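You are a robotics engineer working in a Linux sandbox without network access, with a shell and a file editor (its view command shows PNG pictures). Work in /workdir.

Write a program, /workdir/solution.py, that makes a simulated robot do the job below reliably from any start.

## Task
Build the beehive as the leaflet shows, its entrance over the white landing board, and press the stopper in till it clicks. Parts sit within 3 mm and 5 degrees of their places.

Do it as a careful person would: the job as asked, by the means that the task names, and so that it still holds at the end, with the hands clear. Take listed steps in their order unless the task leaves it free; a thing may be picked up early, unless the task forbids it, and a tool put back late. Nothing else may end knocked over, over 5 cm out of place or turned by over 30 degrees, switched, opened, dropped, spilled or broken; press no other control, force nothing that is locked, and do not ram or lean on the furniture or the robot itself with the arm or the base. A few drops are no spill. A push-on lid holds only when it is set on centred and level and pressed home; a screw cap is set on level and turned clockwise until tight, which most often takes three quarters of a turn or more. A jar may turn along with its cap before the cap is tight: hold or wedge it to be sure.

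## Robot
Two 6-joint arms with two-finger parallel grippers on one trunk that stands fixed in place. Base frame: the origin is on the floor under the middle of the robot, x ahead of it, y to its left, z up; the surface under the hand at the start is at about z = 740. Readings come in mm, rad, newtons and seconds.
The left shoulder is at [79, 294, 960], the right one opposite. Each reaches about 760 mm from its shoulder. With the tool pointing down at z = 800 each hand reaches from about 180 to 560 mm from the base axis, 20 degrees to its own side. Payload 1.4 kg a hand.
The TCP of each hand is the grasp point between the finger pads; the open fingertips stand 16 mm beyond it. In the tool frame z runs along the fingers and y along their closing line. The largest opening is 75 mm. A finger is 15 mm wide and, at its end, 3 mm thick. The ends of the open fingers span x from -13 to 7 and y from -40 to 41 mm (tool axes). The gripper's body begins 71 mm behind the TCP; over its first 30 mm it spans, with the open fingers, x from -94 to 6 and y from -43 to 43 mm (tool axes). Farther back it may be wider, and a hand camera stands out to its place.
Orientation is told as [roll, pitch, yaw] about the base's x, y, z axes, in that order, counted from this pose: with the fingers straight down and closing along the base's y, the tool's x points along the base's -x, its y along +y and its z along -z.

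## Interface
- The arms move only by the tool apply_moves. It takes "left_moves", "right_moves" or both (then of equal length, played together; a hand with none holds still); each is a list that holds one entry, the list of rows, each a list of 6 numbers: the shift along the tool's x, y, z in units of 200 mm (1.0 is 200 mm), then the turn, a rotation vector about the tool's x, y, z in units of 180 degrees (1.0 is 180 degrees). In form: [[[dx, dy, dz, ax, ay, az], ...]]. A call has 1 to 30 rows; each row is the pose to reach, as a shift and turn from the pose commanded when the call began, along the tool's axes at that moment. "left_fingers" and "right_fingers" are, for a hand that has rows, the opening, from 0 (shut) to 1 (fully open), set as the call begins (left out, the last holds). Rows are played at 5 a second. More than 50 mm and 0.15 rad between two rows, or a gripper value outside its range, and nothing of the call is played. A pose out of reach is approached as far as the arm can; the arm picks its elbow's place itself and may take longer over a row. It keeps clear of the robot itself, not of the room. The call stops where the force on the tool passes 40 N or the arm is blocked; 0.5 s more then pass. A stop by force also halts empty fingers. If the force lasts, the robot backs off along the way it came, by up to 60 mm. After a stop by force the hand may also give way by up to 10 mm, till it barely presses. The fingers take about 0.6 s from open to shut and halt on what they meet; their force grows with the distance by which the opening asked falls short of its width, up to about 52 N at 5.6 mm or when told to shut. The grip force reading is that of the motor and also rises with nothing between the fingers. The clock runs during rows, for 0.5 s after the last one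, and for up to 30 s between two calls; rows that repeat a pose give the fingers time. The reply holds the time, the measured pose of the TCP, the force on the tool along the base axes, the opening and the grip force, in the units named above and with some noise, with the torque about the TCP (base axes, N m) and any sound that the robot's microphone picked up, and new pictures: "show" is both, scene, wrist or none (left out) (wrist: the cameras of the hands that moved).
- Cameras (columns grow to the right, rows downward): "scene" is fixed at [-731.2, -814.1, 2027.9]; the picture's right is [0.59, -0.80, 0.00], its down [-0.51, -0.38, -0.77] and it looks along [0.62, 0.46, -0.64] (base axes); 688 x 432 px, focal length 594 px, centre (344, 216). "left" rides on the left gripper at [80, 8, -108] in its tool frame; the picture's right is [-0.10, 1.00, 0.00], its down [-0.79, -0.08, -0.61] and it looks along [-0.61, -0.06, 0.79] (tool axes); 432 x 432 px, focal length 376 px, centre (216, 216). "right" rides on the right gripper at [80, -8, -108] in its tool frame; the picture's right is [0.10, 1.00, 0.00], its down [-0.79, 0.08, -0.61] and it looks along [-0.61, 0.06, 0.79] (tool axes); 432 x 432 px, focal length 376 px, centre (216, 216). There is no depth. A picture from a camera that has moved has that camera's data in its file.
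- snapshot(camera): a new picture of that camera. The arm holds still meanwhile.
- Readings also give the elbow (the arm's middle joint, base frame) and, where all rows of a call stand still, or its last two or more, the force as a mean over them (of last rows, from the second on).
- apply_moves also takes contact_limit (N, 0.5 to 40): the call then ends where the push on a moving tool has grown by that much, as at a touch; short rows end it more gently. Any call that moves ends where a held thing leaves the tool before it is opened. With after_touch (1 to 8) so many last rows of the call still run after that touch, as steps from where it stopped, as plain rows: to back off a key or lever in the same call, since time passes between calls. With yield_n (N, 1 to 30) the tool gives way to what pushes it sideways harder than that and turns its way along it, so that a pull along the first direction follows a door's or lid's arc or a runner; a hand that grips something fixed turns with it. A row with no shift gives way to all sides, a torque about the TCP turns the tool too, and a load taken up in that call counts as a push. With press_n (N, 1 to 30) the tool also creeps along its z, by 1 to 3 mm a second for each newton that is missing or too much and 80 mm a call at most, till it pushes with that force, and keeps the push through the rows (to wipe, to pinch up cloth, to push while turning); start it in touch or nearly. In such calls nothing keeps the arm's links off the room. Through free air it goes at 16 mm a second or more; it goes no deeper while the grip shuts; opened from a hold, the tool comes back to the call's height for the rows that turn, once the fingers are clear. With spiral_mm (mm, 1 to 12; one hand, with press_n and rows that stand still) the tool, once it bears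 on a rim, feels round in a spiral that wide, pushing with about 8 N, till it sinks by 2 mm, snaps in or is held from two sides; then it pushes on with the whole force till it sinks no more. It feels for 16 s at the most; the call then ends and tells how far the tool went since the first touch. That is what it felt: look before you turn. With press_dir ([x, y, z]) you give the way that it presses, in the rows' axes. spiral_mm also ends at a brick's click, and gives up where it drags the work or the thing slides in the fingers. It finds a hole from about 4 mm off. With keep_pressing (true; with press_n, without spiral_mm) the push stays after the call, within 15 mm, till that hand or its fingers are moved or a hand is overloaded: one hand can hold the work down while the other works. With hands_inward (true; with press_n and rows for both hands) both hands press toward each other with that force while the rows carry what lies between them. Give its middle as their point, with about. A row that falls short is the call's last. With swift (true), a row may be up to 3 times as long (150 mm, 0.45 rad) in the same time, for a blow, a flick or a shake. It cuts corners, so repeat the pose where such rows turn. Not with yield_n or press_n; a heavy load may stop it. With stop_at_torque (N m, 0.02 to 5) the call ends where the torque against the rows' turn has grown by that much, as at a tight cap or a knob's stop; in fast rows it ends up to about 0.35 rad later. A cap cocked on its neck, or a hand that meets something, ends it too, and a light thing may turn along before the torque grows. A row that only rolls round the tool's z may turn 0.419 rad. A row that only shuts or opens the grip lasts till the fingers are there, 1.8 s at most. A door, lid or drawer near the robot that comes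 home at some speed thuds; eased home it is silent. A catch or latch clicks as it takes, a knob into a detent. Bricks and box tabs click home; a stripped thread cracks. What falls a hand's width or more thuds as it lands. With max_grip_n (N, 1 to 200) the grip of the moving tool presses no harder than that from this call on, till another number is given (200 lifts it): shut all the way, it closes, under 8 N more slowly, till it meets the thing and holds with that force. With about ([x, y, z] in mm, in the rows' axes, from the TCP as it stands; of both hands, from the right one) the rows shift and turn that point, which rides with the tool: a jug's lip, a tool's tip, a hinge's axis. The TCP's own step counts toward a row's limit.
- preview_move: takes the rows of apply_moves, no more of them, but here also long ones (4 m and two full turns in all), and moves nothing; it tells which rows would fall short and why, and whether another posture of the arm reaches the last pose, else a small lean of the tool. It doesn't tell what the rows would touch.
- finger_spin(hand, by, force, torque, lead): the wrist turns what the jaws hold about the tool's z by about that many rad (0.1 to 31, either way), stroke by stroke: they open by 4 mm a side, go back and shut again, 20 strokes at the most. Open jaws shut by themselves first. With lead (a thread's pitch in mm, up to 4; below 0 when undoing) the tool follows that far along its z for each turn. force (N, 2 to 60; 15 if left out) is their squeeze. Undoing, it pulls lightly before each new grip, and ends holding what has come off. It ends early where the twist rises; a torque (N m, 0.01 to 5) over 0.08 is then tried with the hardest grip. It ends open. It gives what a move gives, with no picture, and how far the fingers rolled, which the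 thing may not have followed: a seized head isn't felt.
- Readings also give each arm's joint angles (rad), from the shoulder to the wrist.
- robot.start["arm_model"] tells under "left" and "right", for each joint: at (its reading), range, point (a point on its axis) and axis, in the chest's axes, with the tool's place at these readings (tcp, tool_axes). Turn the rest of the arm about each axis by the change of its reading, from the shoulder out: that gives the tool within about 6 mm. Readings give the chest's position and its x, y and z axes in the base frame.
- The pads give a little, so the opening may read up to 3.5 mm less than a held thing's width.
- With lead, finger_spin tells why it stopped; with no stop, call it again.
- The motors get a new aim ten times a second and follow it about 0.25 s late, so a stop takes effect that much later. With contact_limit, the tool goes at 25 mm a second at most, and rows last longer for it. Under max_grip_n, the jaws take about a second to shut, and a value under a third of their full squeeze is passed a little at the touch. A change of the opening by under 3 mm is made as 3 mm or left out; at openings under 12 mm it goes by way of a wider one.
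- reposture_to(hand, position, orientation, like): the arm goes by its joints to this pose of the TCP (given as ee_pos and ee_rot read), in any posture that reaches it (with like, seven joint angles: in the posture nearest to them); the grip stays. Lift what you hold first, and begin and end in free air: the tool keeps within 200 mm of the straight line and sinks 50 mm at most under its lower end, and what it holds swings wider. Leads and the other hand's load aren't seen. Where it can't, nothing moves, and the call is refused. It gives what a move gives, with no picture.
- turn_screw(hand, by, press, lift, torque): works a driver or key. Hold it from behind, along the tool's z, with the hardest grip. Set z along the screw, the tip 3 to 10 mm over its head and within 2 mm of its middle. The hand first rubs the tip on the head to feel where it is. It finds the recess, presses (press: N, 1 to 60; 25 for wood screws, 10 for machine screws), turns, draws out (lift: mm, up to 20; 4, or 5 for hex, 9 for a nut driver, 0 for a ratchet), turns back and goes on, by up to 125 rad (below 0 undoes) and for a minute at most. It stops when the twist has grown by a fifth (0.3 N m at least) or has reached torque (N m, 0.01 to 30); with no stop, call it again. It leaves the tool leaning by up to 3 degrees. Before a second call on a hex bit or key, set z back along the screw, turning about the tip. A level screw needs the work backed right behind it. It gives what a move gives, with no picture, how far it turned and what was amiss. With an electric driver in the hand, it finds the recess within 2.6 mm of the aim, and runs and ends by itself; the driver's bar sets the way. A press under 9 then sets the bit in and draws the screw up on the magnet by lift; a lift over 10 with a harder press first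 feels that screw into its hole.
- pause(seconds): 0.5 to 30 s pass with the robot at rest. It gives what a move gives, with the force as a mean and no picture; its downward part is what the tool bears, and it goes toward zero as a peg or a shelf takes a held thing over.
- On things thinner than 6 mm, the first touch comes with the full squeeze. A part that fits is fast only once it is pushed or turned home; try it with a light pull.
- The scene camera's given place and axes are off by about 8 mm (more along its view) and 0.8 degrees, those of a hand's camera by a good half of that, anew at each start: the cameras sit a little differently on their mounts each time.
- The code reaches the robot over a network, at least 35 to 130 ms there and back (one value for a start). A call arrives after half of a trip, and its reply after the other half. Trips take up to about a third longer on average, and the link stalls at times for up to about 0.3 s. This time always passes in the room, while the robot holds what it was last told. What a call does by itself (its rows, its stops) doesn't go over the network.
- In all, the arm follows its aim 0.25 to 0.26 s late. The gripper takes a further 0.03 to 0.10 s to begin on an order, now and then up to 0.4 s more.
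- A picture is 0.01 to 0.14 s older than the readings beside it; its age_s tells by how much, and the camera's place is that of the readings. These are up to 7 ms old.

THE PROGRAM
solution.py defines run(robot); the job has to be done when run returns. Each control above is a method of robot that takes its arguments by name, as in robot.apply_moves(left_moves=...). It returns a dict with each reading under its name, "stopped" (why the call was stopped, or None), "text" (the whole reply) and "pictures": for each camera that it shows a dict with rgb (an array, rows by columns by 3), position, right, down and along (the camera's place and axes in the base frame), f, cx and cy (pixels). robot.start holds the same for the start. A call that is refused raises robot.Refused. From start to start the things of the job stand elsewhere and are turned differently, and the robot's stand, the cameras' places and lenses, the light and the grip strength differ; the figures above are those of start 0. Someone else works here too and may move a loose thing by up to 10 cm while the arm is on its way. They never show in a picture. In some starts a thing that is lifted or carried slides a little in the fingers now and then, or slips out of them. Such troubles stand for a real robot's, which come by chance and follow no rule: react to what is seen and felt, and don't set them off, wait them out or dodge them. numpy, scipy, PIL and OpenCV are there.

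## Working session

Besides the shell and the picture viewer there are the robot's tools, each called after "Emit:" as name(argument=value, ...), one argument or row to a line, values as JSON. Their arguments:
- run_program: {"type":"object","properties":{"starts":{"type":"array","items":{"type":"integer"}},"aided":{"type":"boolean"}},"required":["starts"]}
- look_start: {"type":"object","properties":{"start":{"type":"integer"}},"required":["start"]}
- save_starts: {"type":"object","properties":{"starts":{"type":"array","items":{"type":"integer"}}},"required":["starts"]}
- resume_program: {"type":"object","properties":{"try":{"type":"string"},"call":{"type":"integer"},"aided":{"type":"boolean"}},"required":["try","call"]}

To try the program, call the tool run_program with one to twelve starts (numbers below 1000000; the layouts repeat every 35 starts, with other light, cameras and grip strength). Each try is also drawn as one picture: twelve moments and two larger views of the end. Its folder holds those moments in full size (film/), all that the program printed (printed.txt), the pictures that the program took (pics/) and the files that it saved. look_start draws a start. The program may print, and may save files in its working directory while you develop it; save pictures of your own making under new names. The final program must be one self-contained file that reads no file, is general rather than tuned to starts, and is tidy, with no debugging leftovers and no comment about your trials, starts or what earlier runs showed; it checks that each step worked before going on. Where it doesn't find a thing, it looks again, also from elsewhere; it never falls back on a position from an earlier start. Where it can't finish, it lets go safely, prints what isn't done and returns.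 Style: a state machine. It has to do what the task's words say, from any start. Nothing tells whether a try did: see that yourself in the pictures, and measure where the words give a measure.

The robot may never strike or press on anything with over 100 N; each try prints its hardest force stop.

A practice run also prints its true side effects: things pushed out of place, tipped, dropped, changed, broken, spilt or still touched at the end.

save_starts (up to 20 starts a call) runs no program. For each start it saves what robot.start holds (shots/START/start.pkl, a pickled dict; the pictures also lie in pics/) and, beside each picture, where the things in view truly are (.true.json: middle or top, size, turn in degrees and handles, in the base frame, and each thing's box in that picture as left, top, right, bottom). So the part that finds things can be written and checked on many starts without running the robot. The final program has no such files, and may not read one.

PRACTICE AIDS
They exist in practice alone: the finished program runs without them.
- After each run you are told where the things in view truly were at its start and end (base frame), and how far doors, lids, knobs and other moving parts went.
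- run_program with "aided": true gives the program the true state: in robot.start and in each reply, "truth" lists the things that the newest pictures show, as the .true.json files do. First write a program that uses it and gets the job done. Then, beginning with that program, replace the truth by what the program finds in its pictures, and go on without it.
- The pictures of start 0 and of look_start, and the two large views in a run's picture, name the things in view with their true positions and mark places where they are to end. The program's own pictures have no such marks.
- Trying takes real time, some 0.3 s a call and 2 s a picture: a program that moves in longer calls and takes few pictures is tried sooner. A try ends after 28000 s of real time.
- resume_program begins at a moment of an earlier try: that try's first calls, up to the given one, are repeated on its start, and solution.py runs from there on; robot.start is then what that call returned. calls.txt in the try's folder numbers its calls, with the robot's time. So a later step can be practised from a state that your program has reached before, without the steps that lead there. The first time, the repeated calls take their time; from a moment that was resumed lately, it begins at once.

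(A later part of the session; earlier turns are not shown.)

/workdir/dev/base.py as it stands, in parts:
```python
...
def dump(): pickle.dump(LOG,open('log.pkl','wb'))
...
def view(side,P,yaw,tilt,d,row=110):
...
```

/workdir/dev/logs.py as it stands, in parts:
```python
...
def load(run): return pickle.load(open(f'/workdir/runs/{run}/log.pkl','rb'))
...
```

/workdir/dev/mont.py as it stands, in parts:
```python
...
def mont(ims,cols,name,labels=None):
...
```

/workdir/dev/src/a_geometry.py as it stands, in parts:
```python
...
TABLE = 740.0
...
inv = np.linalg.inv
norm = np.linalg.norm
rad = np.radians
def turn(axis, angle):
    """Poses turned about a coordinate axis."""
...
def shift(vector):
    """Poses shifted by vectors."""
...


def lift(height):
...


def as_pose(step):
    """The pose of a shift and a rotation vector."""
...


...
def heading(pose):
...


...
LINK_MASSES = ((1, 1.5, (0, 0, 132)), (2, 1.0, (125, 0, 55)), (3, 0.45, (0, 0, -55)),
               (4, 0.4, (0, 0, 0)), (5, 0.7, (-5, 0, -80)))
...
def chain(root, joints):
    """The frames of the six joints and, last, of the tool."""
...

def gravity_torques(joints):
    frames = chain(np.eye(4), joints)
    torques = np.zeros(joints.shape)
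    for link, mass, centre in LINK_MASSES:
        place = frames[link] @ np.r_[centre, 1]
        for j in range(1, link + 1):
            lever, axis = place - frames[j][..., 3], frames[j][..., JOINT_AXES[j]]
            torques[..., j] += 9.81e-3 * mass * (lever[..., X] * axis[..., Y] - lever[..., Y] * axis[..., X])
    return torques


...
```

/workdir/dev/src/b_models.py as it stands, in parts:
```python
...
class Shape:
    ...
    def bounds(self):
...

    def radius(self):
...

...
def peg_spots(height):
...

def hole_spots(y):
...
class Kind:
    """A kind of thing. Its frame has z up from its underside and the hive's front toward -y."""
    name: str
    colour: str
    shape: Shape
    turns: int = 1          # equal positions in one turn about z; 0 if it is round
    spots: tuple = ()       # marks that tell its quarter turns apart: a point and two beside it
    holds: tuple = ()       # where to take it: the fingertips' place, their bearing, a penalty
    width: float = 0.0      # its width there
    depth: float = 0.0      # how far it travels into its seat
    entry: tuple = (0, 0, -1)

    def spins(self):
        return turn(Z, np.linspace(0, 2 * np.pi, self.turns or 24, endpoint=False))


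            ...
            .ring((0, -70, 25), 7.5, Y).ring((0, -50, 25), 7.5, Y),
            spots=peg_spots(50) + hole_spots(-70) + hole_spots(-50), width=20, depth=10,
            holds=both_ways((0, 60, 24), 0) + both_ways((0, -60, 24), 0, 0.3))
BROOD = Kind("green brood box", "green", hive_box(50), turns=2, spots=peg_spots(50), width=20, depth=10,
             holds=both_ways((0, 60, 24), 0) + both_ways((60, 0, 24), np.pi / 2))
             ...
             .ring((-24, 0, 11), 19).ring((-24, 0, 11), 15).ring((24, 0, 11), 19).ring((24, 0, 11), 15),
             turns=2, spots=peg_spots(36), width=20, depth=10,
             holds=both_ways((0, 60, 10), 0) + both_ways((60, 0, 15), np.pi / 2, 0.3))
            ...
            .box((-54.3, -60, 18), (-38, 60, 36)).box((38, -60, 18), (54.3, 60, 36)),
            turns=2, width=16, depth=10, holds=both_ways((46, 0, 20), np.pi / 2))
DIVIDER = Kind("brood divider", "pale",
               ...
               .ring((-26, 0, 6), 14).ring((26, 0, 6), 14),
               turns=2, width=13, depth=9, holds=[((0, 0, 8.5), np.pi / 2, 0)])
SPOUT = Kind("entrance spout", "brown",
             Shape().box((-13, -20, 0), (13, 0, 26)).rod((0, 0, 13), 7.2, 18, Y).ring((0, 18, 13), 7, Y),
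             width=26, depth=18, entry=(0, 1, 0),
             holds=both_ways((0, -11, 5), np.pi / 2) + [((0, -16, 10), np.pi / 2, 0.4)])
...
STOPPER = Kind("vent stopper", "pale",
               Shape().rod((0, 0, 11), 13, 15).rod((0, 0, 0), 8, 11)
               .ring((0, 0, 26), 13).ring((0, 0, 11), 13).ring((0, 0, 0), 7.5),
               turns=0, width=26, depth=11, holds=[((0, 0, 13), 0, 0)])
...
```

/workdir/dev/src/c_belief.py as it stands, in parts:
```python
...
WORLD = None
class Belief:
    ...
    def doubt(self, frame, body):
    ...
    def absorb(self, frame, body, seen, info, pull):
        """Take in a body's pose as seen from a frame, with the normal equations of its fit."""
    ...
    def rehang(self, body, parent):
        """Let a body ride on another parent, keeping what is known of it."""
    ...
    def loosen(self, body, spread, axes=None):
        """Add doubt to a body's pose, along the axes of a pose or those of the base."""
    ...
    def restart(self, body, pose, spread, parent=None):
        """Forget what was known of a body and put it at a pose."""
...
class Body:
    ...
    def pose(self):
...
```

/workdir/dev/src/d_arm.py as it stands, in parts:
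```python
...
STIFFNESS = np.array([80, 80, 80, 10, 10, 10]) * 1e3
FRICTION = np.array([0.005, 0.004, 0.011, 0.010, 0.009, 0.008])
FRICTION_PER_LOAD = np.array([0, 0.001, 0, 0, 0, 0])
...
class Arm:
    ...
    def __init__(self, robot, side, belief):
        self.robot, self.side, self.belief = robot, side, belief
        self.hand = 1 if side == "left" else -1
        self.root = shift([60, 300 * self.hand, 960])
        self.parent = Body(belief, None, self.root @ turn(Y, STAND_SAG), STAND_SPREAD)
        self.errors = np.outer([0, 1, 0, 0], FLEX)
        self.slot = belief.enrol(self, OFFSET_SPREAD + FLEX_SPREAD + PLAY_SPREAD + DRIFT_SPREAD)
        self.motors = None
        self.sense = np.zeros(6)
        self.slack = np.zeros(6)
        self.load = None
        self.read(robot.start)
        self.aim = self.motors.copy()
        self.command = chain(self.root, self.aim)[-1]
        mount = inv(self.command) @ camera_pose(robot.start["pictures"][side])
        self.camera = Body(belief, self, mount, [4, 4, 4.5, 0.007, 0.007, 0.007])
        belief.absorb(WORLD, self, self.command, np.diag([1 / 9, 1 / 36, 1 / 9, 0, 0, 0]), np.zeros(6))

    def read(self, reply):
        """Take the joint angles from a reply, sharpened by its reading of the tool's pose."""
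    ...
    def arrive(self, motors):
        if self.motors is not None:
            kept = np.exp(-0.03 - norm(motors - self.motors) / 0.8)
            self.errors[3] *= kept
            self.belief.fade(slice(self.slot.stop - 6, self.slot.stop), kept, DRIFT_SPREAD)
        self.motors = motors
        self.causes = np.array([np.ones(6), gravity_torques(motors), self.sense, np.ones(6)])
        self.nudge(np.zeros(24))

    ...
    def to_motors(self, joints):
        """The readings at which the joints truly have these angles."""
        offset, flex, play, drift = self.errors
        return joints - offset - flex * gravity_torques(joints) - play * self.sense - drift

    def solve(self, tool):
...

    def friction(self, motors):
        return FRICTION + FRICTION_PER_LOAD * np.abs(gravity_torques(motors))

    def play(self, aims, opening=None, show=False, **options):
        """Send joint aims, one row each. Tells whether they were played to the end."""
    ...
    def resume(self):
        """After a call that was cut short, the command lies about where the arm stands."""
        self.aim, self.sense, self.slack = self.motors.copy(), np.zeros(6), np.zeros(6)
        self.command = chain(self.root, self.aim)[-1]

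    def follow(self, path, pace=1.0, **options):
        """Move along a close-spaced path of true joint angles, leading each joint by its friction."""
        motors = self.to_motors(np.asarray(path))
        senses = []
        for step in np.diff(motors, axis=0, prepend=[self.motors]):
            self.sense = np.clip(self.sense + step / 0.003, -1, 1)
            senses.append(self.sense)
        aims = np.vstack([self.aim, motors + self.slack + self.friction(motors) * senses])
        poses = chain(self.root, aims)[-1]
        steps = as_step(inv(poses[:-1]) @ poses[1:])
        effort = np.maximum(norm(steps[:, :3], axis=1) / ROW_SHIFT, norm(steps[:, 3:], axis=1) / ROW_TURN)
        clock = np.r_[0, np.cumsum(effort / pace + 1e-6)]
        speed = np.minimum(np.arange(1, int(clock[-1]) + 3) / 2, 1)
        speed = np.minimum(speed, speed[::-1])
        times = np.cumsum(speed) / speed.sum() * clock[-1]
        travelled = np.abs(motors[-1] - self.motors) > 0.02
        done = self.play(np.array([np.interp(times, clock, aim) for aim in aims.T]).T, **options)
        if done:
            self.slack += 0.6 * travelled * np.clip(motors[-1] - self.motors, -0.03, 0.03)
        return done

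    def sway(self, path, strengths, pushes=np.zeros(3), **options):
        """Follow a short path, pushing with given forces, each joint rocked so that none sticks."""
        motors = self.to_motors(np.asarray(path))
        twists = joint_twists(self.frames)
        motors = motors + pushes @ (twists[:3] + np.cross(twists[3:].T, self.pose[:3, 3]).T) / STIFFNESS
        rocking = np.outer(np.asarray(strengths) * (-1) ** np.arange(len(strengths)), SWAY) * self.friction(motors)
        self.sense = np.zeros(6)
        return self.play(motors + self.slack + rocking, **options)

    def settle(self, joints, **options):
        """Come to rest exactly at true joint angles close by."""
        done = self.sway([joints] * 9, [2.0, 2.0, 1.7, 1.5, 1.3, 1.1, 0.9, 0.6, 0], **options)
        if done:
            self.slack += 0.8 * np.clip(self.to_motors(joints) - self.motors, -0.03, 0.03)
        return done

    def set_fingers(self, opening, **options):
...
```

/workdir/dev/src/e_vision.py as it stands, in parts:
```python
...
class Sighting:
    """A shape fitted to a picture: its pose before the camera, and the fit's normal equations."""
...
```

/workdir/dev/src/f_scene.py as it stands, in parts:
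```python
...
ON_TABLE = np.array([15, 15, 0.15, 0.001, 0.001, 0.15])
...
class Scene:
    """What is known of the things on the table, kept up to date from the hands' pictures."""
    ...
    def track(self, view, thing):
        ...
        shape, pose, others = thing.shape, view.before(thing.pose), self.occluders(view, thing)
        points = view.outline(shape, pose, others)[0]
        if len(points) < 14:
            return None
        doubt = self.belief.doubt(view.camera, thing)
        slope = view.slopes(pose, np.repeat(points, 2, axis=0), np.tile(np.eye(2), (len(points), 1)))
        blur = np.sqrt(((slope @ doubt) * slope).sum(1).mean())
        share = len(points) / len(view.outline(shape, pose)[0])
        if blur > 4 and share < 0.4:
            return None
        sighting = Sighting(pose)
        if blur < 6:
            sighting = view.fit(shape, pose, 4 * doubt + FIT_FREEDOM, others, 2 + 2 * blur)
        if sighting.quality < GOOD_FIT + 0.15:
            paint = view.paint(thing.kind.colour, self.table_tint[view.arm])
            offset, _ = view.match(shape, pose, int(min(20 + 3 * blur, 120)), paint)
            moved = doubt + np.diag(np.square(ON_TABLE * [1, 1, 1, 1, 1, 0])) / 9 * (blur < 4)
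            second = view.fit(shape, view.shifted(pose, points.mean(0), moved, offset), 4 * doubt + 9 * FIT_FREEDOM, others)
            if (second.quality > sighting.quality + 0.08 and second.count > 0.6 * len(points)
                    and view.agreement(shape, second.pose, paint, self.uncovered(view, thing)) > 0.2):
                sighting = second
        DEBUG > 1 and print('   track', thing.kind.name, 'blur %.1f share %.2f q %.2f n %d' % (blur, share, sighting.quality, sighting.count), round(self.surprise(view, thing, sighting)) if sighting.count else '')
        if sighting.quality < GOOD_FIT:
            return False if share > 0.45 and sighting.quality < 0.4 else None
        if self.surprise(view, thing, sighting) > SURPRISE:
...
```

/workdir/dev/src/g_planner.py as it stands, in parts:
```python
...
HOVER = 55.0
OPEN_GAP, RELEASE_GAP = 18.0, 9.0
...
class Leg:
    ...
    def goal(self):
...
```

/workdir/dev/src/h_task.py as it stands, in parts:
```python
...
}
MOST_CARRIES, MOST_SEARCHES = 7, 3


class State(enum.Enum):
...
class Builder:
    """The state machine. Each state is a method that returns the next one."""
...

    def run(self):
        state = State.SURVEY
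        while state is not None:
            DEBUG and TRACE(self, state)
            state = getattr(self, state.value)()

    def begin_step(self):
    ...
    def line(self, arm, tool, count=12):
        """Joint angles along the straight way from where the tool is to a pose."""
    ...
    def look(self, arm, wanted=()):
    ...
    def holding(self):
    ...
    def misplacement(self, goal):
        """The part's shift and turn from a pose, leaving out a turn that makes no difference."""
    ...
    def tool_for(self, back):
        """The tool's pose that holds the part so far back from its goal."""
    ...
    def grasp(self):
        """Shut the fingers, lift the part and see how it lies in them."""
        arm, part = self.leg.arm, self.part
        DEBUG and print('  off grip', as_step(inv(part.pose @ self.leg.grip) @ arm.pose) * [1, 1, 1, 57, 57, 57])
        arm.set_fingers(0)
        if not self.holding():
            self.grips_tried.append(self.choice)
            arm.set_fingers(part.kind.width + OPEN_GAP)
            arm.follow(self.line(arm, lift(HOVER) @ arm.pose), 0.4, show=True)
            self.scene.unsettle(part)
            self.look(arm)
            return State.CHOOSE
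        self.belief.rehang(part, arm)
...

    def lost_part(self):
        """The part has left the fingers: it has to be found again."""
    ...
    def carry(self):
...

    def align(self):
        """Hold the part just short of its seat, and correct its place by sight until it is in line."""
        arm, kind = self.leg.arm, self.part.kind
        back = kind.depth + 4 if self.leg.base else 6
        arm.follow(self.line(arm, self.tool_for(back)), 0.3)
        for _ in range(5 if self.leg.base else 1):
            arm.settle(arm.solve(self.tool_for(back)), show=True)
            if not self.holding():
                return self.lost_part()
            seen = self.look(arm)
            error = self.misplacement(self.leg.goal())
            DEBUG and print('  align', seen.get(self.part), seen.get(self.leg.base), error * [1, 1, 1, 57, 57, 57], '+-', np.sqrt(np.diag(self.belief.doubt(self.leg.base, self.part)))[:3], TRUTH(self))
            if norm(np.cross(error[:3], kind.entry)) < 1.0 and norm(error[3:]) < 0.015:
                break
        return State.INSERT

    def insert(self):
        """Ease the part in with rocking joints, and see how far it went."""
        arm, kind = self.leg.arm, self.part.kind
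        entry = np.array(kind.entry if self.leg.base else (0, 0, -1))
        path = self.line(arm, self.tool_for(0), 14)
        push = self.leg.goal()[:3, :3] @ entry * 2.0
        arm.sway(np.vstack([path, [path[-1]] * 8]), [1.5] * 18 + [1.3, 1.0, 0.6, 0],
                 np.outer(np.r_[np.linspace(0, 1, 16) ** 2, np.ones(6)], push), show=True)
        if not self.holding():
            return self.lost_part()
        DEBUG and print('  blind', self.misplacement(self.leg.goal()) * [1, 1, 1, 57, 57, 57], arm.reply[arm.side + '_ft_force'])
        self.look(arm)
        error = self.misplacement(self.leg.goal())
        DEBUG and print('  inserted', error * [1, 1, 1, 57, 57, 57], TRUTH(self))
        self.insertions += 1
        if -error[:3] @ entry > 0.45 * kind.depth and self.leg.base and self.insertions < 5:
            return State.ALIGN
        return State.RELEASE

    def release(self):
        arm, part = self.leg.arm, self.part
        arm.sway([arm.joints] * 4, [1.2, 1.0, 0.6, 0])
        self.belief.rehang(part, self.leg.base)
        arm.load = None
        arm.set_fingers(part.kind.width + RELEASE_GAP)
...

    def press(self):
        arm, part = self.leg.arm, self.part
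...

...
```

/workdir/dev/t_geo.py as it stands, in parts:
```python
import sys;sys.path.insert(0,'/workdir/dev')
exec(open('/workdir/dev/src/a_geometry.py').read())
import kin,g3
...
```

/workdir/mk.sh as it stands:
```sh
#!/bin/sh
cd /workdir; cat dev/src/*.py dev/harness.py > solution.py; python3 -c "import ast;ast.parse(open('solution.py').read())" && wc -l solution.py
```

View /workdir/runs/014_start5/film.png

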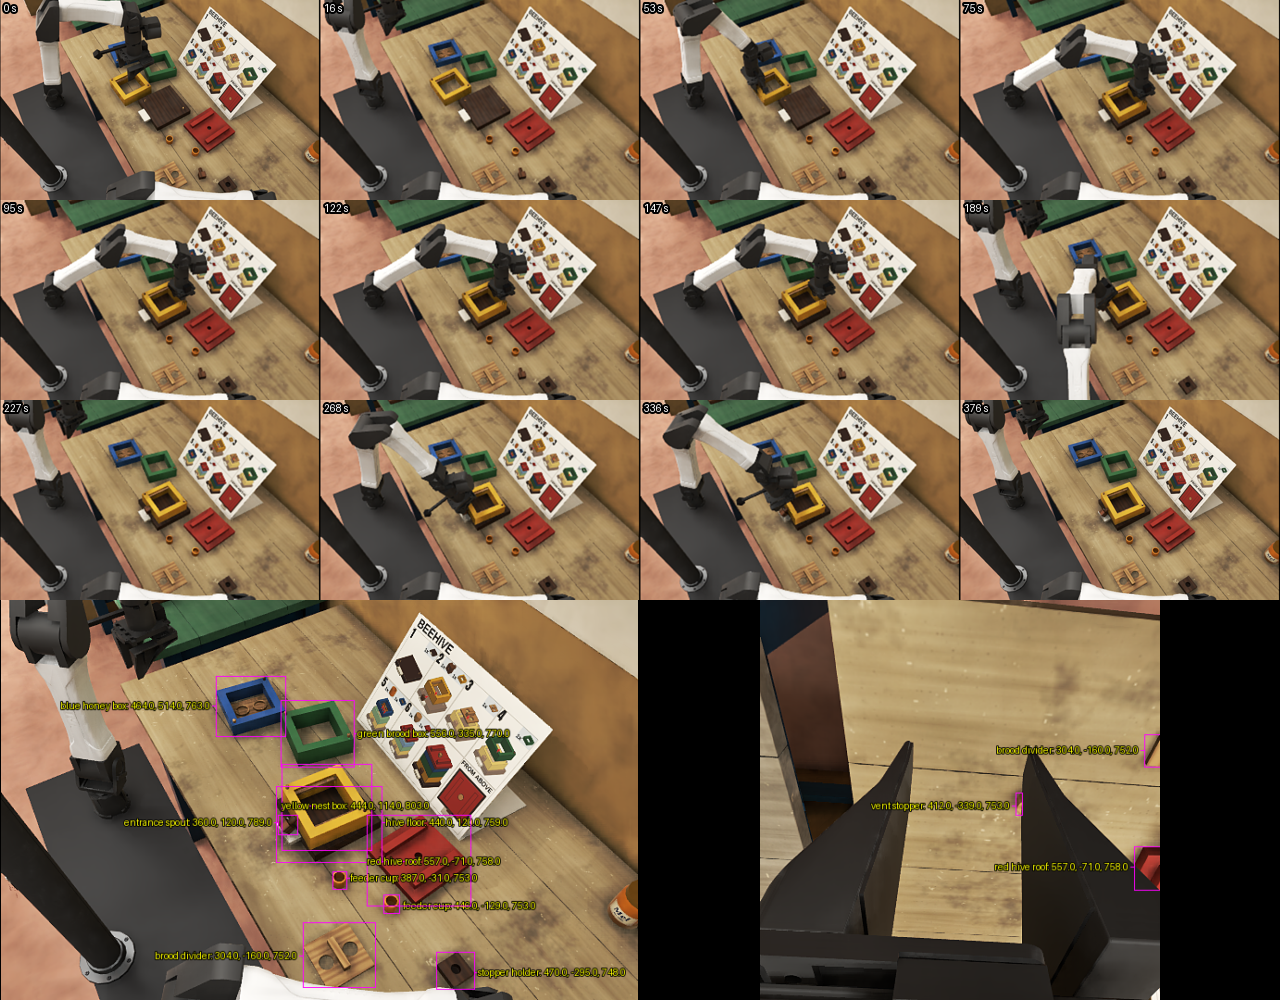

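```bash
cd /workdir/dev; python3 - <<'E'
from logs import *
L=load('014_start5')
for i in (87,88,89,90,92,94,96): print(i,[(t['name'][:6],t['centre'],t['size'],t['foot_top_z'],t['yaw'],t['tilt']) for t in L[i][2]['truth'] if t['name'][:4] in('entr','yell')])
print(L[90][2]['truth'][0])
L=load('014_start15')
for i in range(60,76): print(i,[(t['name'][:6],t['centre'],t['size'],t['foot_top_z'],t['yaw'],t['tilt']) for t in L[i][2]['truth'] if t['name'][:4] in('entr','yell')])
L=load('014_start5')
ims=[cv2.resize(L[i][2]['pictures'][s]['rgb'][y:y+200,x:x+200],None,fx=3,fy=3,interpolation=cv2.INTER_CUBIC) for i,s,x,y in((90,'right',130,0),(15,'left',230,30),(69,'right',80,0))]
mont(ims,3,'m')
E
```

```text
87 [('yellow', [456.0, 120.0, 798.0], [140.0, 140.0, 60.0], [768.0, 828.0], -90.0, 0), ('entran', [384.0, 120.0, 792.0], [26.0, 39.0, 26.0], [779.0, 806.0], -90.0, 1)]
88 [('yellow', [456.0, 120.0, 798.0], [140.0, 140.0, 60.0], [768.0, 828.0], -90.0, 0), ('entran', [384.0, 120.0, 793.0], [26.0, 39.0, 26.0], [779.0, 806.0], -90.0, 1)]
89 [('yellow', [455.0, 120.0, 798.0], [140.0, 140.0, 60.0], [768.0, 828.0], -90.0, 0), ('entran', [383.0, 120.0, 791.0], [26.0, 39.0, 26.0], [777.0, 806.0], -90.0, 4)]
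90 [('yellow', [455.0, 120.0, 798.0], [140.0, 140.0, 60.0], [768.0, 828.0], -90.0, 0), ('entran', [383.0, 120.0, 791.0], [26.0, 39.0, 26.0], [777.0, 806.0], -90.0, 4)]
92 [('yellow', [455.0, 120.0, 798.0], [140.0, 140.0, 60.0], [768.0, 828.0], -90.0, 0), ('entran', [383.0, 120.0, 791.0], [26.0, 39.0, 26.0], [777.0, 806.0], -90.0, 4)]
94 [('yellow', [455.0, 120.0, 798.0], [140.0, 140.0, 60.0], [768.0, 828.0], -90.0, 0), ('entran', [383.0, 120.0, 791.0], [26.0, 39.0, 26.0], [777.0, 806.0], -90.0, 4)]
96 [('yellow', [455.0, 120.0, 798.0], [140.0, 140.0, 60.0], [768.0, 828.0], -90.0, 0), ('entran', [383.0, 120.0, 791.0], [26.0, 39.0, 26.0], [777.0, 806.0], -90.0, 4)]
{'name': 'hive floor', 'centre': [440.0, 120.0, 759.0], 'size': [168.0, 198.0, 38.0], 'yaw': -90.0, 'tilt': 0, 'foot_top_z': [740.0, 778.0]}
60 [('yellow', [429.0, 125.0, 798.0], [140.0, 140.0, 60.0], [768.0, 828.0], -88.0, 0), ('entran', [334.0, 122.0, 793.0], [26.0, 39.0, 26.0], [780.0, 806.0], -88.0, 1)]
61 [('yellow', [429.0, 125.0, 798.0], [140.0, 140.0, 60.0], [768.0, 828.0], -88.0, 0), ('entran', [334.0, 122.0, 792.0], [26.0, 39.0, 26.0], [779.0, 806.0], -89.0, 1)]
62 [('yellow', [429.0, 125.0, 798.0], [140.0, 140.0, 60.0], [768.0, 828.0], -88.0, 0), ('entran', [358.0, 122.0, 793.0], [26.0, 39.0, 26.0], [779.0, 806.0], -89.0, 2)]
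63 [('yellow', [429.0, 125.0, 798.0], [140.0, 140.0, 60.0], [768.0, 828.0], -88.0, 0), ('entran', [357.0, 122.0, 792.0], [26.0, 39.0, 26.0], [779.0, 806.0], -89.0, 1)]
64 [('yellow', [429.0, 125.0, 798.0], [140.0, 140.0, 60.0], [768.0, 828.0], -88.0, 0), ('entran', [357.0, 122.0, 791.0], [26.0, 39.0, 26.0], [777.0, 806.0], -88.0, 3)]
65 [('yellow', [429.0, 125.0, 798.0], [140.0, 140.0, 60.0], [768.0, 828.0], -88.0, 0), ('entran', [357.0, 122.0, 791.0], [26.0, 39.0, 26.0], [777.0, 806.0], -88.0, 3)]
66 [('yellow', [429.0, 125.0, 798.0], [140.0, 140.0, 60.0], [768.0, 828.0], -88.0, 0), ('entran', [357.0, 122.0, 791.0], [26.0, 39.0, 26.0], [777.0, 806.0], -88.0, 3)]
67 [('yellow', [429.0, 125.0, 798.0], [140.0, 140.0, 60.0], [768.0, 828.0], -88.0, 0), ('entran', [357.0, 122.0, 791.0], [26.0, 39.0, 26.0], [777.0, 806.0], -88.0, 3)]
68 [('yellow', [429.0, 125.0, 798.0], [140.0, 140.0, 60.0], [768.0, 828.0], -88.0, 0), ('entran', [357.0, 122.0, 791.0], [26.0, 39.0, 26.0], [777.0, 806.0], -88.0, 3)]
69 [('yellow', [429.0, 125.0, 798.0], [140.0, 140.0, 60.0], [768.0, 828.0], -88.0, 0), ('entran', [357.0, 122.0, 791.0], [26.0, 39.0, 26.0], [777.0, 806.0], -88.0, 3)]
70 [('yellow', [429.0, 125.0, 798.0], [140.0, 140.0, 60.0], [768.0, 828.0], -88.0, 0), ('entran', [357.0, 122.0, 791.0], [26.0, 39.0, 26.0], [777.0, 806.0], -88.0, 3)]
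71 [('yellow', [429.0, 125.0, 798.0], [140.0, 140.0, 60.0], [768.0, 828.0], -88.0, 0), ('entran', [357.0, 122.0, 791.0], [26.0, 39.0, 26.0], [777.0, 806.0], -88.0, 3)]
72 [('yellow', [429.0, 126.0, 798.0], [140.0, 140.0, 60.0], [768.0, 828.0], -88.0, 0), ('entran', [357.0, 123.0, 792.0], [26.0, 39.0, 26.0], [778.0, 806.0], -89.0, 3)]
73 [('yellow', [422.0, 130.0, 816.0], [140.0, 140.0, 60.0], [778.0, 855.0], -88.0, 6), ('entran', [349.0, 127.0, 818.0], [26.0, 39.0, 26.0], [804.0, 832.0], -89.0, 2)]
74 [('yellow', [397.0, 123.0, 820.0], [140.0, 140.0, 60.0], [782.0, 857.0], -88.0, 5), ('entran', [324.0, 122.0, 819.0], [26.0, 39.0, 26.0], [806.0, 833.0], -89.0, 1)]
75 [('yellow', [405.0, 122.0, 804.0], [140.0, 140.0, 60.0], [768.0, 839.0], -87.0, 4), ('entran', [334.0, 118.0, 798.0], [26.0, 39.0, 26.0], [784.0, 812.0], -88.0, 2)]
```

View /workdir/pics/m.png

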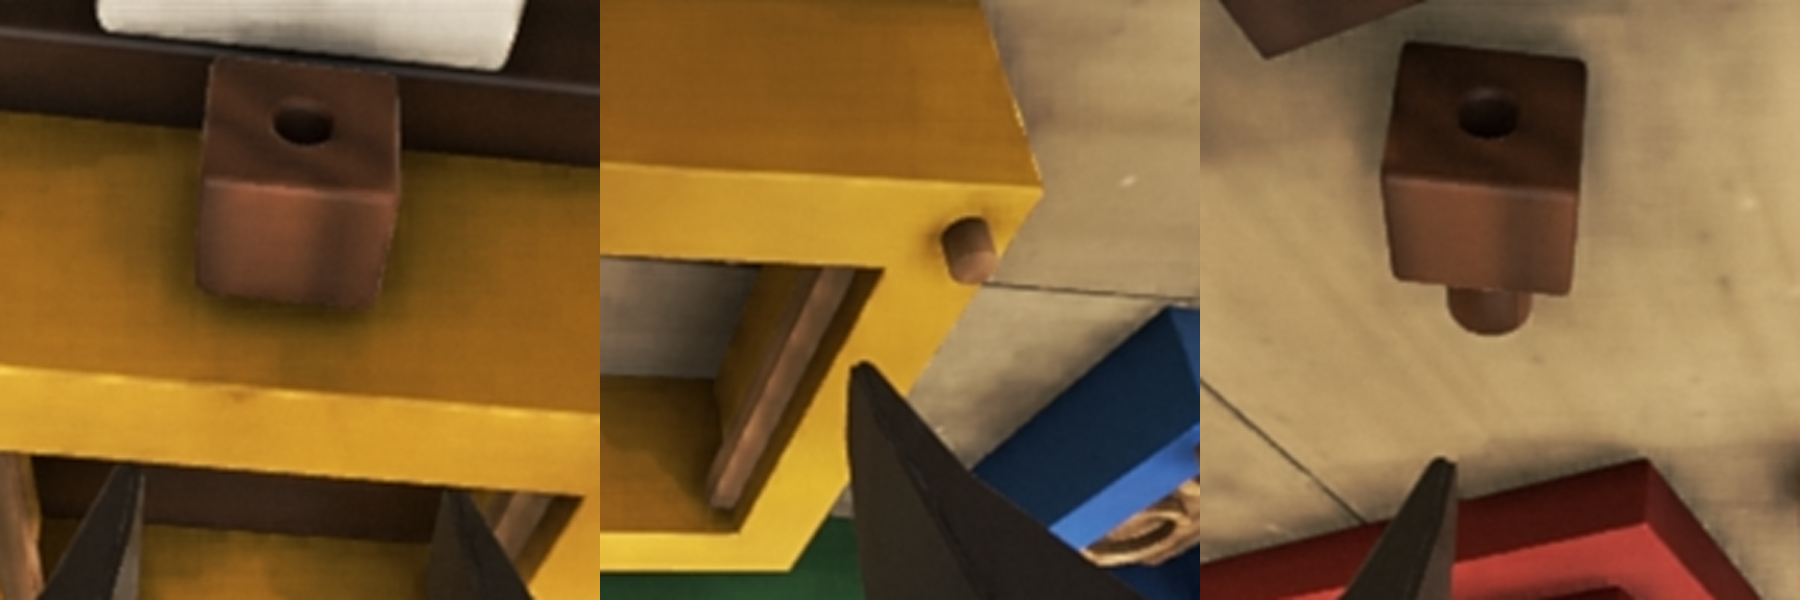

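```bash
cd /workdir/dev; cat > snap.py <<'E'
import pickle,io,enum,sys
def dumps(obj,g,log):
    replies={id(r):i for i,(n,k,r) in enumerate(log)}
    named={id(v):n for n,v in g.items() if isinstance(v,type) and v.__module__==g['Arm'].__module__ or type(v).__name__=='Kind'}
    shapes={id(v.shape):n for n,v in g.items() if type(v).__name__=='Kind'}
    class P(pickle.Pickler):
        def persistent_id(s,o):
            if id(o) in named: return('g',named[id(o)])
            if id(o) in shapes: return('s',shapes[id(o)])
            if id(o) in replies and isinstance(o,dict): return('r',replies[id(o)])
            if type(o).__name__=='_Rec': return('robot',0)
            if isinstance(o,enum.Enum): return('e',o.name)
    f=io.BytesIO();P(f).dump(obj);return f.getvalue()
def loads(b,g,log,robot=None):
    class U(pickle.Unpickler):
        def persistent_load(s,p):
            t,n=p
            return {'g':lambda:g[n],'s':lambda:g[n].shape,'r':lambda:log[n][2],'robot':lambda:robot,'e':lambda:g['State'][n]}[t]()
    return U(io.BytesIO(b)).load()
E
cat > harness.py <<'E'


# ---------------------------------------------------------------- DEV HARNESS
import pickle as _pk, time as _tm, traceback as _tb, sys as _sys, os as _os, glob as _gl
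_sys.path.insert(0, '/workdir/dev')
import snap as _snap
np.set_printoptions(precision=1, suppress=True, linewidth=200)
D6 = np.array([1, 1, 1, 57.3, 57.3, 57.3])
class _Rec:
    def __init__(s, robot):
        s.r = robot; s.start = robot.start; s.Refused = robot.Refused; s.log = [('start', {}, robot.start)]; s.truth = {}; s._note(robot.start); s.snaps = {}; s.b = None
    def _note(s, r):
        got = {}
        for t in r.get('truth') or []: got.setdefault(t['name'], []).append(t)
        s.truth.update(got); s.fresh = got; s.clock = r.get('clock')
    def __getattr__(s, n):
        def f(**k):
            try: r = getattr(s.r, n)(**k)
            except s.Refused as e:
                s.log.append((n, k, str(e))); print('   REFUSED', e); raise
            s.log.append((n, k, r)); s._note(r)
            t = [l for l in r['text'].split('\n') if not l.startswith(('left', 'right', 'chest', 'clock')) and l.strip()]
            if r.get('stopped') or t: print('   NOTE call', len(s.log) - 1, r['stopped'], str(t)[:200])
            return r
        return f
_observe = Scene.observe
def _obs(self, arm, *a, **k):
    if REC.b is not None: REC.snaps['look', len(REC.log) - 1] = _snap.dumps((REC.b, arm, a), globals(), REC.log)
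    return _observe(self, arm, *a, **k)
Scene.observe = _obs
def _resume(robot):
    if not robot.start['clock']: return None
    for d in open('/workdir/dev/resume.txt').read().split():
        d = '/workdir/runs/' + d; log = _pk.load(open(d + '/log.pkl', 'rb')); snaps = _pk.load(open(d + '/snaps.pkl', 'rb'))
        c = [(abs(log[i][2]['clock'] - robot.start['clock']) + sum(norm(np.subtract(log[i][2][s + '_ee_pos'], robot.start[s + '_ee_pos'])) for s in ('left', 'right')), i) for k, i in snaps if k == 'state']
        e, i = min(c)
        if e < 12:
            print('resumed', d, i, round(e, 1)); REC.log[:] = log[:i + 1]
            for n, k, r in REC.log: isinstance(r, dict) and REC._note(r)
            return _snap.loads(snaps['state', i], globals(), REC.log, REC)
    raise Exception('no snapshot')
def run(robot):
    global REC
    REC = _Rec(robot); out = _sys.stdout; _sys.stdout = open('out.txt', 'w', buffering=1); t = _tm.time()
    try:
        got = _resume(robot)
        if got: got[0].run(got[1])
        else: Builder(REC).run()
    except Exception: _tb.print_exc(file=_sys.stdout)
    print('real', round(_tm.time() - t), 'cpu', round(_tm.process_time()), 'sim', REC.clock, 'calls', len(REC.log), 'pics', sum(len(r.get('pictures') or {}) for n, k, r in REC.log if isinstance(r, dict)))
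    _sys.stdout = out; _pk.dump(REC.log, open('log.pkl', 'wb')); _pk.dump(REC.snaps, open('snaps.pkl', 'wb'))
    print(''.join(open('out.txt').readlines()[-2:])[-200:])

DEBUG = 1
def TRACE(b, state):
    REC.b = b; i = len(REC.log) - 1
    if ('state', i) not in REC.snaps: REC.snaps['state', i] = _snap.dumps((b, state), globals(), REC.log)
    print('%s #%d t=%.0f %s' % (state.name, i, REC.clock, b.part.kind.name if b.part and state.name == 'APPROACH' else ''))
    if len(REC.log) > 900: raise Exception('too long')
def TRUTH(b):
    try:
        ts = REC.fresh.get(b.part.kind.name); base = REC.truth[b.leg.base.kind.name][0]
        t = min(ts, key=lambda t: norm(np.subtract(t['centre'], b.part.pose[:3, 3])))
        def P(t): return shift(np.r_[t['centre'][:2], t['centre'][2] - t['size'][2] / 2]) @ turn(Z, rad(t['yaw'])) @ shift([0, {'hive floor': 15, 'entrance spout': 1}.get(t['name'], 0), 0])
        Pb = P(base); Pb = min((Pb @ turn(Z, k * np.pi) for k in (0, 1)), key=lambda p: norm(p[:3, :3] - b.leg.base.pose[:3, :3]))
        return '| true %s yaw %d tilt %s' % ((inv(b.leg.place) @ inv(Pb) @ P(t))[:3, 3].round(1), (t['yaw'] - base['yaw'] + 90) % 180 - 90, t.get('tilt'))
    except Exception as e: return ''
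E
cat >> env.py <<'E'
import snap,functools
D6=np.array([1,1,1,57.3,57.3,57.3])
@functools.lru_cache(3)
def rundata(run): return load(run),pickle.load(open(f'/workdir/runs/{run}/snaps.pkl','rb'))
def snapshot(run,kind,i):
    L,S=rundata(run);return snap.loads(S[kind,i],globals(),L)
E
python3 - <<'E'
import re
def sub(f,a,b,n=1):
    s=open(f).read();assert s.count(a)>=1,(f,a);open(f,'w').write(s.replace(a,b) if n==0 else s.replace(a,b,n))
f='src/a_geometry.py'
sub(f,'''def gravity_torques(joints):
    frames = chain(np.eye(4), joints)
    torques = np.zeros(joints.shape)
    for link, mass, centre in LINK_MASSES:
        place = frames[link] @ np.r_[centre, 1]
        for j in range(1, link + 1):''','''def gravity_torques(joints, masses):
    """The joints' torques from masses, each given by its frame in the chain, its kg and its centre."""
    frames = chain(np.eye(4), joints)
    torques = np.zeros(joints.shape)
    for link, mass, centre in masses:
        place = frames[link] @ np.r_[centre, 1]
        for j in range(1, min(link + 1, 6)):''')
f='src/d_arm.py'
sub(f,'np.array([np.ones(6), gravity_torques(motors), self.sense, np.ones(6)])','np.array([np.ones(6), self.torques(motors), self.sense, np.ones(6)])')
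sub(f,'flex * gravity_torques(joints)','flex * self.torques(joints)')
sub(f,'''    def friction(self, motors):
        return FRICTION + FRICTION_PER_LOAD * np.abs(gravity_torques(motors))
''','''    def payload(self):
        if self.load is None:
            return ()
        return ((6, self.load.kind.mass, carry(self.load.local, self.load.shape.bounds()).mean(0)),)

    def torques(self, joints):
        return gravity_torques(joints, LINK_MASSES + self.payload())

    def friction(self, motors):
        return FRICTION + FRICTION_PER_LOAD * np.abs(self.torques(motors))

    def lead(self, motors):
        """How far the aims have to lie off for the soft joints to rest at these angles."""
        return self.slack - 1e3 * gravity_torques(motors, self.payload()) / STIFFNESS
''')
sub(f,'motors + self.slack + self.friction(motors) * senses','motors + self.lead(motors) + self.friction(motors) * senses')
sub(f,'''        travelled = np.abs(motors[-1] - self.motors) > 0.02
        done = self.play(np.array([np.interp(times, clock, aim) for aim in aims.T]).T, **options)
        if done:
            self.slack += 0.6 * travelled * np.clip(motors[-1] - self.motors, -0.03, 0.03)
        return done
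''','''        return self.play(np.array([np.interp(times, clock, aim) for aim in aims.T]).T, **options)
''')
sub(f,'motors + self.slack + rocking','motors + self.lead(motors) + rocking')
sub(f,'self.slack += 0.8 * np.clip(self.to_motors(joints) - self.motors, -0.03, 0.03)','self.slack += 0.25 * np.clip(self.to_motors(joints) - self.motors, -0.008, 0.008)')
sub(f,'self.slack = np.zeros(6)\n        self.load','self.slack = SLACK.copy()\n        self.load')
sub(f,'self.aim, self.sense, self.slack = self.motors.copy(), np.zeros(6), np.zeros(6)','self.aim, self.sense, self.slack = self.motors.copy(), np.zeros(6), SLACK.copy()')
sub(f,'SWAY = ','SLACK = np.array([0, -0.003, -0.003, -0.001, 0, 0])\nSWAY = ')
f='src/b_models.py'
sub(f,'''    entry: tuple = (0, 0, -1)
''','''    entry: tuple = (0, 0, -1)
    mass: float = 0.01      # kg
''')
sub(f,'hole_spots(-50), width=20, depth=10,','hole_spots(-50), width=20, depth=9, mass=0.29,')
sub(f,'spots=peg_spots(50), width=20, depth=10,','spots=peg_spots(50), width=20, depth=9, mass=0.29,')
sub(f,'spots=peg_spots(36), width=20, depth=10,','spots=peg_spots(36), width=20, depth=9, mass=0.23,')
sub(f,'turns=2, width=16, depth=10,','turns=2, width=16, depth=9, mass=0.27,')
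sub(f,'turns=2, width=13, depth=9,','turns=2, width=13, depth=9, mass=0.04,')
f='src/f_scene.py'
sub(f,'''        if blur > 4 and share < 0.4:
            return None
        sighting = Sighting(pose)
        if blur < 6:''','''        vague = blur * carry(pose, points)[:, Z].mean() / view.focal > 3
        if vague and share < 0.4:
            return None
        sighting = Sighting(pose)
        if blur < 6 or not vague:''')
sub(f,'/ 9 * (blur < 4)','/ 9 * (not vague)')
f='src/h_task.py'
sub(f,'''    def run(self):
        state = State.SURVEY
''','''    def run(self, state=State.SURVEY):
''')
s=open(f).read()
a=s.index('    def align(self):');b=s.index('    def press(self):')
s=s[:a]+'''    def align(self):
        """Hold the part just short of its seat, and measure it and the hive in one picture."""
        arm, kind = self.leg.arm, self.part.kind
        back = kind.depth + 4 if self.leg.base else 6
        arm.follow(self.line(arm, self.tool_for(back)), 0.3)
        for _ in range(3 if self.leg.base else 1):
            joints = arm.solve(self.tool_for(back))
            arm.settle(joints, show=True)
            if not self.holding():
                return self.lost_part()
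            seen = self.look(arm)
            error = self.misplacement(self.leg.goal())
            DEBUG and print('  align', seen.get(self.part), seen.get(self.leg.base), error * D6, '+-', np.sqrt(np.diag(self.belief.doubt(self.leg.base, self.part)))[:3], TRUTH(self))
            if norm(np.cross(error[:3], kind.entry)) < 2.5 and norm(error[3:]) < 0.02:
                break
        return State.INSERT

    def ease(self, back, force, aside=np.zeros(3), hold=6, **options):
        """Take the part to so far back from its goal with rocking joints, and then push it on."""
        arm = self.leg.arm
        way = self.leg.goal()[:3, :3] @ (self.part.kind.entry if self.leg.base else (0, 0, -1))
        tool = shift(self.leg.goal()[:3, :3] @ aside) @ self.tool_for(back)
        path = self.line(arm, tool, 3 + int(norm(tool[:3, 3] - arm.pose[:3, 3]) / 3))
        pushes = np.r_[np.zeros(len(path)), np.minimum(np.arange(1, hold + 4) / hold, 1)]
        arm.sway(np.vstack([path, [path[-1]] * (hold + 3)]), [1.7] * (len(path) + hold) + [1.3, 0.8, 0],
                 np.outer(pushes, force * way), **options)

    def insert(self):
        """Feel for the seat's mouth with a light push; once the part is in it, take it home."""
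        arm, kind = self.leg.arm, self.part.kind
        if self.leg.base is WORLD:
            self.ease(-1, 2 + 10 * kind.mass, hold=2)
            return State.RELEASE
        force = 4.0 if kind.entry[Z] else 2.0
        self.ease(kind.depth - 3, force)
        error = self.misplacement(self.leg.goal())
        DEBUG and print('  mouth', error * D6, arm.reply[arm.side + '_ft_force'], TRUTH(self))
        if not self.holding():
            return self.lost_part()
        self.insertions += 1
        if -error[:3] @ kind.entry < kind.depth - 3:
            self.ease(0, force + 10 * kind.mass, hold=3, show=True)
            self.look(arm)
            error = self.misplacement(self.leg.goal())
            DEBUG and print('  home', error * D6, TRUTH(self))
            if -error[:3] @ kind.entry < 3:
                return State.RELEASE
        return State.ALIGN if self.insertions < 8 else State.RELEASE

    def release(self):
        arm, part = self.leg.arm, self.part
        motors = arm.motors
        self.belief.rehang(part, self.leg.base)
        arm.load = None
        arm.arrive(motors)
        arm.sway([arm.joints] * 4, [1.2, 1.0, 0.6, 0])
        arm.set_fingers(part.kind.width + RELEASE_GAP)
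        if self.leg.base:
            self.belief.loosen(part, [1, 1, 1.5, 0.02, 0.02, 0.02])
        else:
            self.belief.restart(part, shift([*part.pose[:2, 3], TABLE]) @ turn(Z, heading(part.pose)), ON_TABLE / [5, 5, 1, 1, 1, 3])
        arm.follow(self.line(arm, lift(HOVER) @ arm.pose), 0.35, show=True)
        self.look(arm)
        return State.CHECK if self.leg.base else State.CHOOSE

    def check(self):
        """Measure the released part against its seat."""
        kind = self.part.kind
        error = self.misplacement(self.leg.goal())
        DEBUG and print('  check', error * D6, TRUTH(self))
        if kind is STOPPER:
            return State.PRESS
        if kind is not SPOUT:
            if error[Z] > 3.5 or norm(error[:2]) > 4 or norm(error[3:]) * self.part.shape.radius() > 5:
                return State.CHOOSE
            self.belief.absorb(self.leg.base, self.part, self.part.local @ inv(as_pose(error)), np.diag(SEAT_PLAY ** -2), np.zeros(6))
        self.seated.append(self.part)
        self.begin_step()
        return State.CHOOSE

'''+s[b:]
s=s.replace('MOST_CARRIES, MOST_SEARCHES = 7, 3\n','MOST_CARRIES, MOST_SEARCHES = 4, 3\nSEAT_PLAY = np.array([0.6, 0.6, 0.15, 0.002, 0.002, 0.007])\n').replace('* [1, 1, 1, 57, 57, 57]','* D6')
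open(f,'w').write(s)
E
../mk.sh
```

```text
1736 solution.py
```

Emit:
run_program(
  starts=[5,15,13,30],
  aided=true,
)

```text
start 5: the program ran to its end; ended at 556 s after 243 calls; force stops 0; side effects: none; picture: runs/015_start5/film.png
truly, at the start (base frame, mm): hive floor middle [440.0, 120.0, 759.0], turned -90.0 degrees; yellow nest box middle [380.0, 293.0, 770.0], turned 93.0 degrees; entrance spout middle [414.0, -209.0, 753.0], turned -20.0 degrees; brood divider middle [304.0, -160.0, 752.0], turned -1.0 degrees; green brood box middle [556.0, 335.0, 770.0], turned -102.0 degrees; blue honey box middle [464.0, 514.0, 763.0], turned 172.0 degrees; feeder cup middle [387.0, -31.0, 753.0], turned 73.0 degrees; feeder cup middle [446.0, -129.0, 753.0], turned -1.0 degrees; red hive roof middle [557.0, -71.0, 758.0], turned -86.0 degrees; vent stopper middle [412.0, -339.0, 753.0], turned -39.0 degrees; stopper holder middle [470.0, -295.0, 748.0], turned -90.0 degrees
truly, at the end (base frame, mm): hive floor middle [440.0, 120.0, 759.0], turned -90.0 degrees; yellow nest box middle [455.0, 120.0, 798.0], turned -90.0 degrees; green brood box middle [455.0, 120.0, 848.0], turned -89.0 degrees; blue honey box middle [454.0, 120.0, 891.0], turned 91.0 degrees; red hive roof middle [454.0, 120.0, 922.0], turned -89.0 degrees; vent stopper middle [456.0, 123.0, 930.0], turned 14.0 degrees; leaflet middle [765.0, 126.0, 873.0], turned -92.0 degrees; stopper holder middle [470.0, -295.0, 748.0], turned -90.0 degrees
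Refused: row 1 steps farther than a row can; nothing moved
real 955 cpu 30 sim 555.4 calls 244 pics 112

start 15: the program ran to its end; ended at 664 s after 292 calls; force stops 0; side effects: yd hive lid is still touched; picture: runs/015_start15/film.png
truly, at the start (base frame, mm): hive floor middle [413.0, 125.0, 759.0], turned -88.0 degrees; yellow nest box middle [328.0, 357.0, 770.0], turned -55.0 degrees; entrance spout middle [367.0, -184.0, 753.0], turned 23.0 degrees; brood divider middle [295.0, -69.0, 752.0], turned 62.0 degrees; green brood box middle [515.0, 320.0, 770.0], turned -90.0 degrees; blue honey box middle [413.0, 577.0, 763.0], turned 120.0 degrees; feeder cup middle [476.0, -403.0, 753.0], turned 159.0 degrees; feeder cup middle [644.0, -256.0, 753.0], turned 45.0 degrees; red hive roof middle [505.0, -116.0, 758.0], turned -94.0 degrees; vent stopper middle [576.0, -310.0, 753.0], turned 169.0 degrees; stopper holder middle [420.0, -295.0, 748.0], turned -90.0 degrees; leaflet middle [711.0, 210.0, 873.0], turned -86.0 degrees
truly, at the end (base frame, mm): hive floor middle [413.0, 125.0, 759.0], turned -88.0 degrees; yellow nest box middle [428.0, 126.0, 798.0], turned -88.0 degrees; entrance spout middle [356.0, 123.0, 791.0], turned -87.0 degrees; green brood box middle [428.0, 126.0, 848.0], turned -88.0 degrees; blue honey box middle [427.0, 126.0, 891.0], turned 92.0 degrees; red hive roof middle [427.0, 125.0, 922.0], turned -87.0 degrees; vent stopper middle [427.0, 128.0, 930.0], turned -143.0 degrees; leaflet middle [711.0, 210.0, 873.0], turned -86.0 degrees; stopper holder middle [420.0, -295.0, 748.0], turned -90.0 degrees
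Refused: row 1 steps farther than a row can; nothing moved
real 1252 cpu 28 sim 663.8 calls 293 pics 128

start 13: the program ran to its end; ended at 129 s after 58 calls; force stops 0; side effects: yd hive spout is still touched; picture: runs/015_start13/film.png
truly, at the start (base frame, mm): hive floor middle [395.0, 70.0, 759.0], turned 2.0 degrees; yellow nest box middle [335.0, 292.0, 770.0], turned -88.0 degrees; entrance spout middle [507.0, -376.0, 753.0], turned -29.0 degrees; brood divider middle [317.0, -260.0, 752.0], turned -177.0 degrees; green brood box middle [523.0, 275.0, 770.0], turned -1.0 degrees; blue honey box middle [505.0, 491.0, 763.0], turned 134.0 degrees; feeder cup middle [545.0, -314.0, 753.0], turned -158.0 degrees; feeder cup middle [514.0, -464.0, 753.0], turned -145.0 degrees; red hive roof middle [488.0, -160.0, 758.0], turned -102.0 degrees; vent stopper middle [600.0, -297.0, 753.0], turned -40.0 degrees; stopper holder middle [420.0, -345.0, 748.0], turned -90.0 degrees
truly, at the end (base frame, mm): hive floor middle [395.0, 70.0, 759.0], turned 2.0 degrees; yellow nest box middle [395.0, 85.0, 798.0], turned 2.0 degrees; entrance spout middle [242.0, -437.0, 963.0], turned -89.0 degrees; brood divider middle [317.0, -260.0, 752.0], turned -177.0 degrees; green brood box middle [523.0, 275.0, 770.0], turned -1.0 degrees; blue honey box middle [505.0, 491.0, 763.0], turned 134.0 degrees; feeder cup middle [545.0, -314.0, 753.0], turned -158.0 degrees; feeder cup middle [514.0, -464.0, 753.0], turned -145.0 degrees; red hive roof middle [488.0, -160.0, 758.0], turned -102.0 degrees; vent stopper middle [600.0, -297.0, 753.0], turned -40.0 degrees; stopper holder middle [420.0, -345.0, 748.0], turned -90.0 degrees
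Not done: vent stopper is not in place.
real 177 cpu 15 sim 129.4 calls 59 pics 39

start 30: the program ran to its end; ended at 445 s after 194 calls; force stops 0; side effects: none; picture: runs/015_start30/film.png
truly, at the start (base frame, mm): hive floor middle [442.0, 160.0, 759.0], turned -99.0 degrees; yellow nest box middle [331.0, 413.0, 770.0], turned 92.0 degrees; entrance spout middle [376.0, -370.0, 753.0], turned -2.0 degrees; brood divider middle [270.0, -45.0, 752.0], turned -76.0 degrees; green brood box middle [528.0, 363.0, 770.0], turned -89.0 degrees; blue honey box middle [365.0, 622.0, 763.0], turned 22.0 degrees; feeder cup middle [451.0, -171.0, 753.0], turned 123.0 degrees; feeder cup middle [369.0, -35.0, 753.0], turned -97.0 degrees; red hive roof middle [505.0, -35.0, 758.0], turned -90.0 degrees; vent stopper middle [309.0, -257.0, 753.0], turned 118.0 degrees; stopper holder middle [420.0, -245.0, 748.0], turned -90.0 degrees
truly, at the end (base frame, mm): hive floor middle [442.0, 160.0, 759.0], turned -99.0 degrees; yellow nest box middle [457.0, 158.0, 798.0], turned -98.0 degrees; green brood box middle [456.0, 158.0, 848.0], turned -98.0 degrees; blue honey box middle [456.0, 158.0, 891.0], turned -98.0 degrees; red hive roof middle [456.0, 158.0, 922.0], turned -98.0 degrees; vent stopper middle [459.0, 158.0, 930.0], turned 150.0 degrees; leaflet middle [729.0, 85.0, 873.0], turned -92.0 degrees; stopper holder middle [420.0, -245.0, 748.0], turned -90.0 degrees
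Refused: row 1 steps farther than a row can; nothing moved
real 766 cpu 20 sim 444.6 calls 195 pics 91
```

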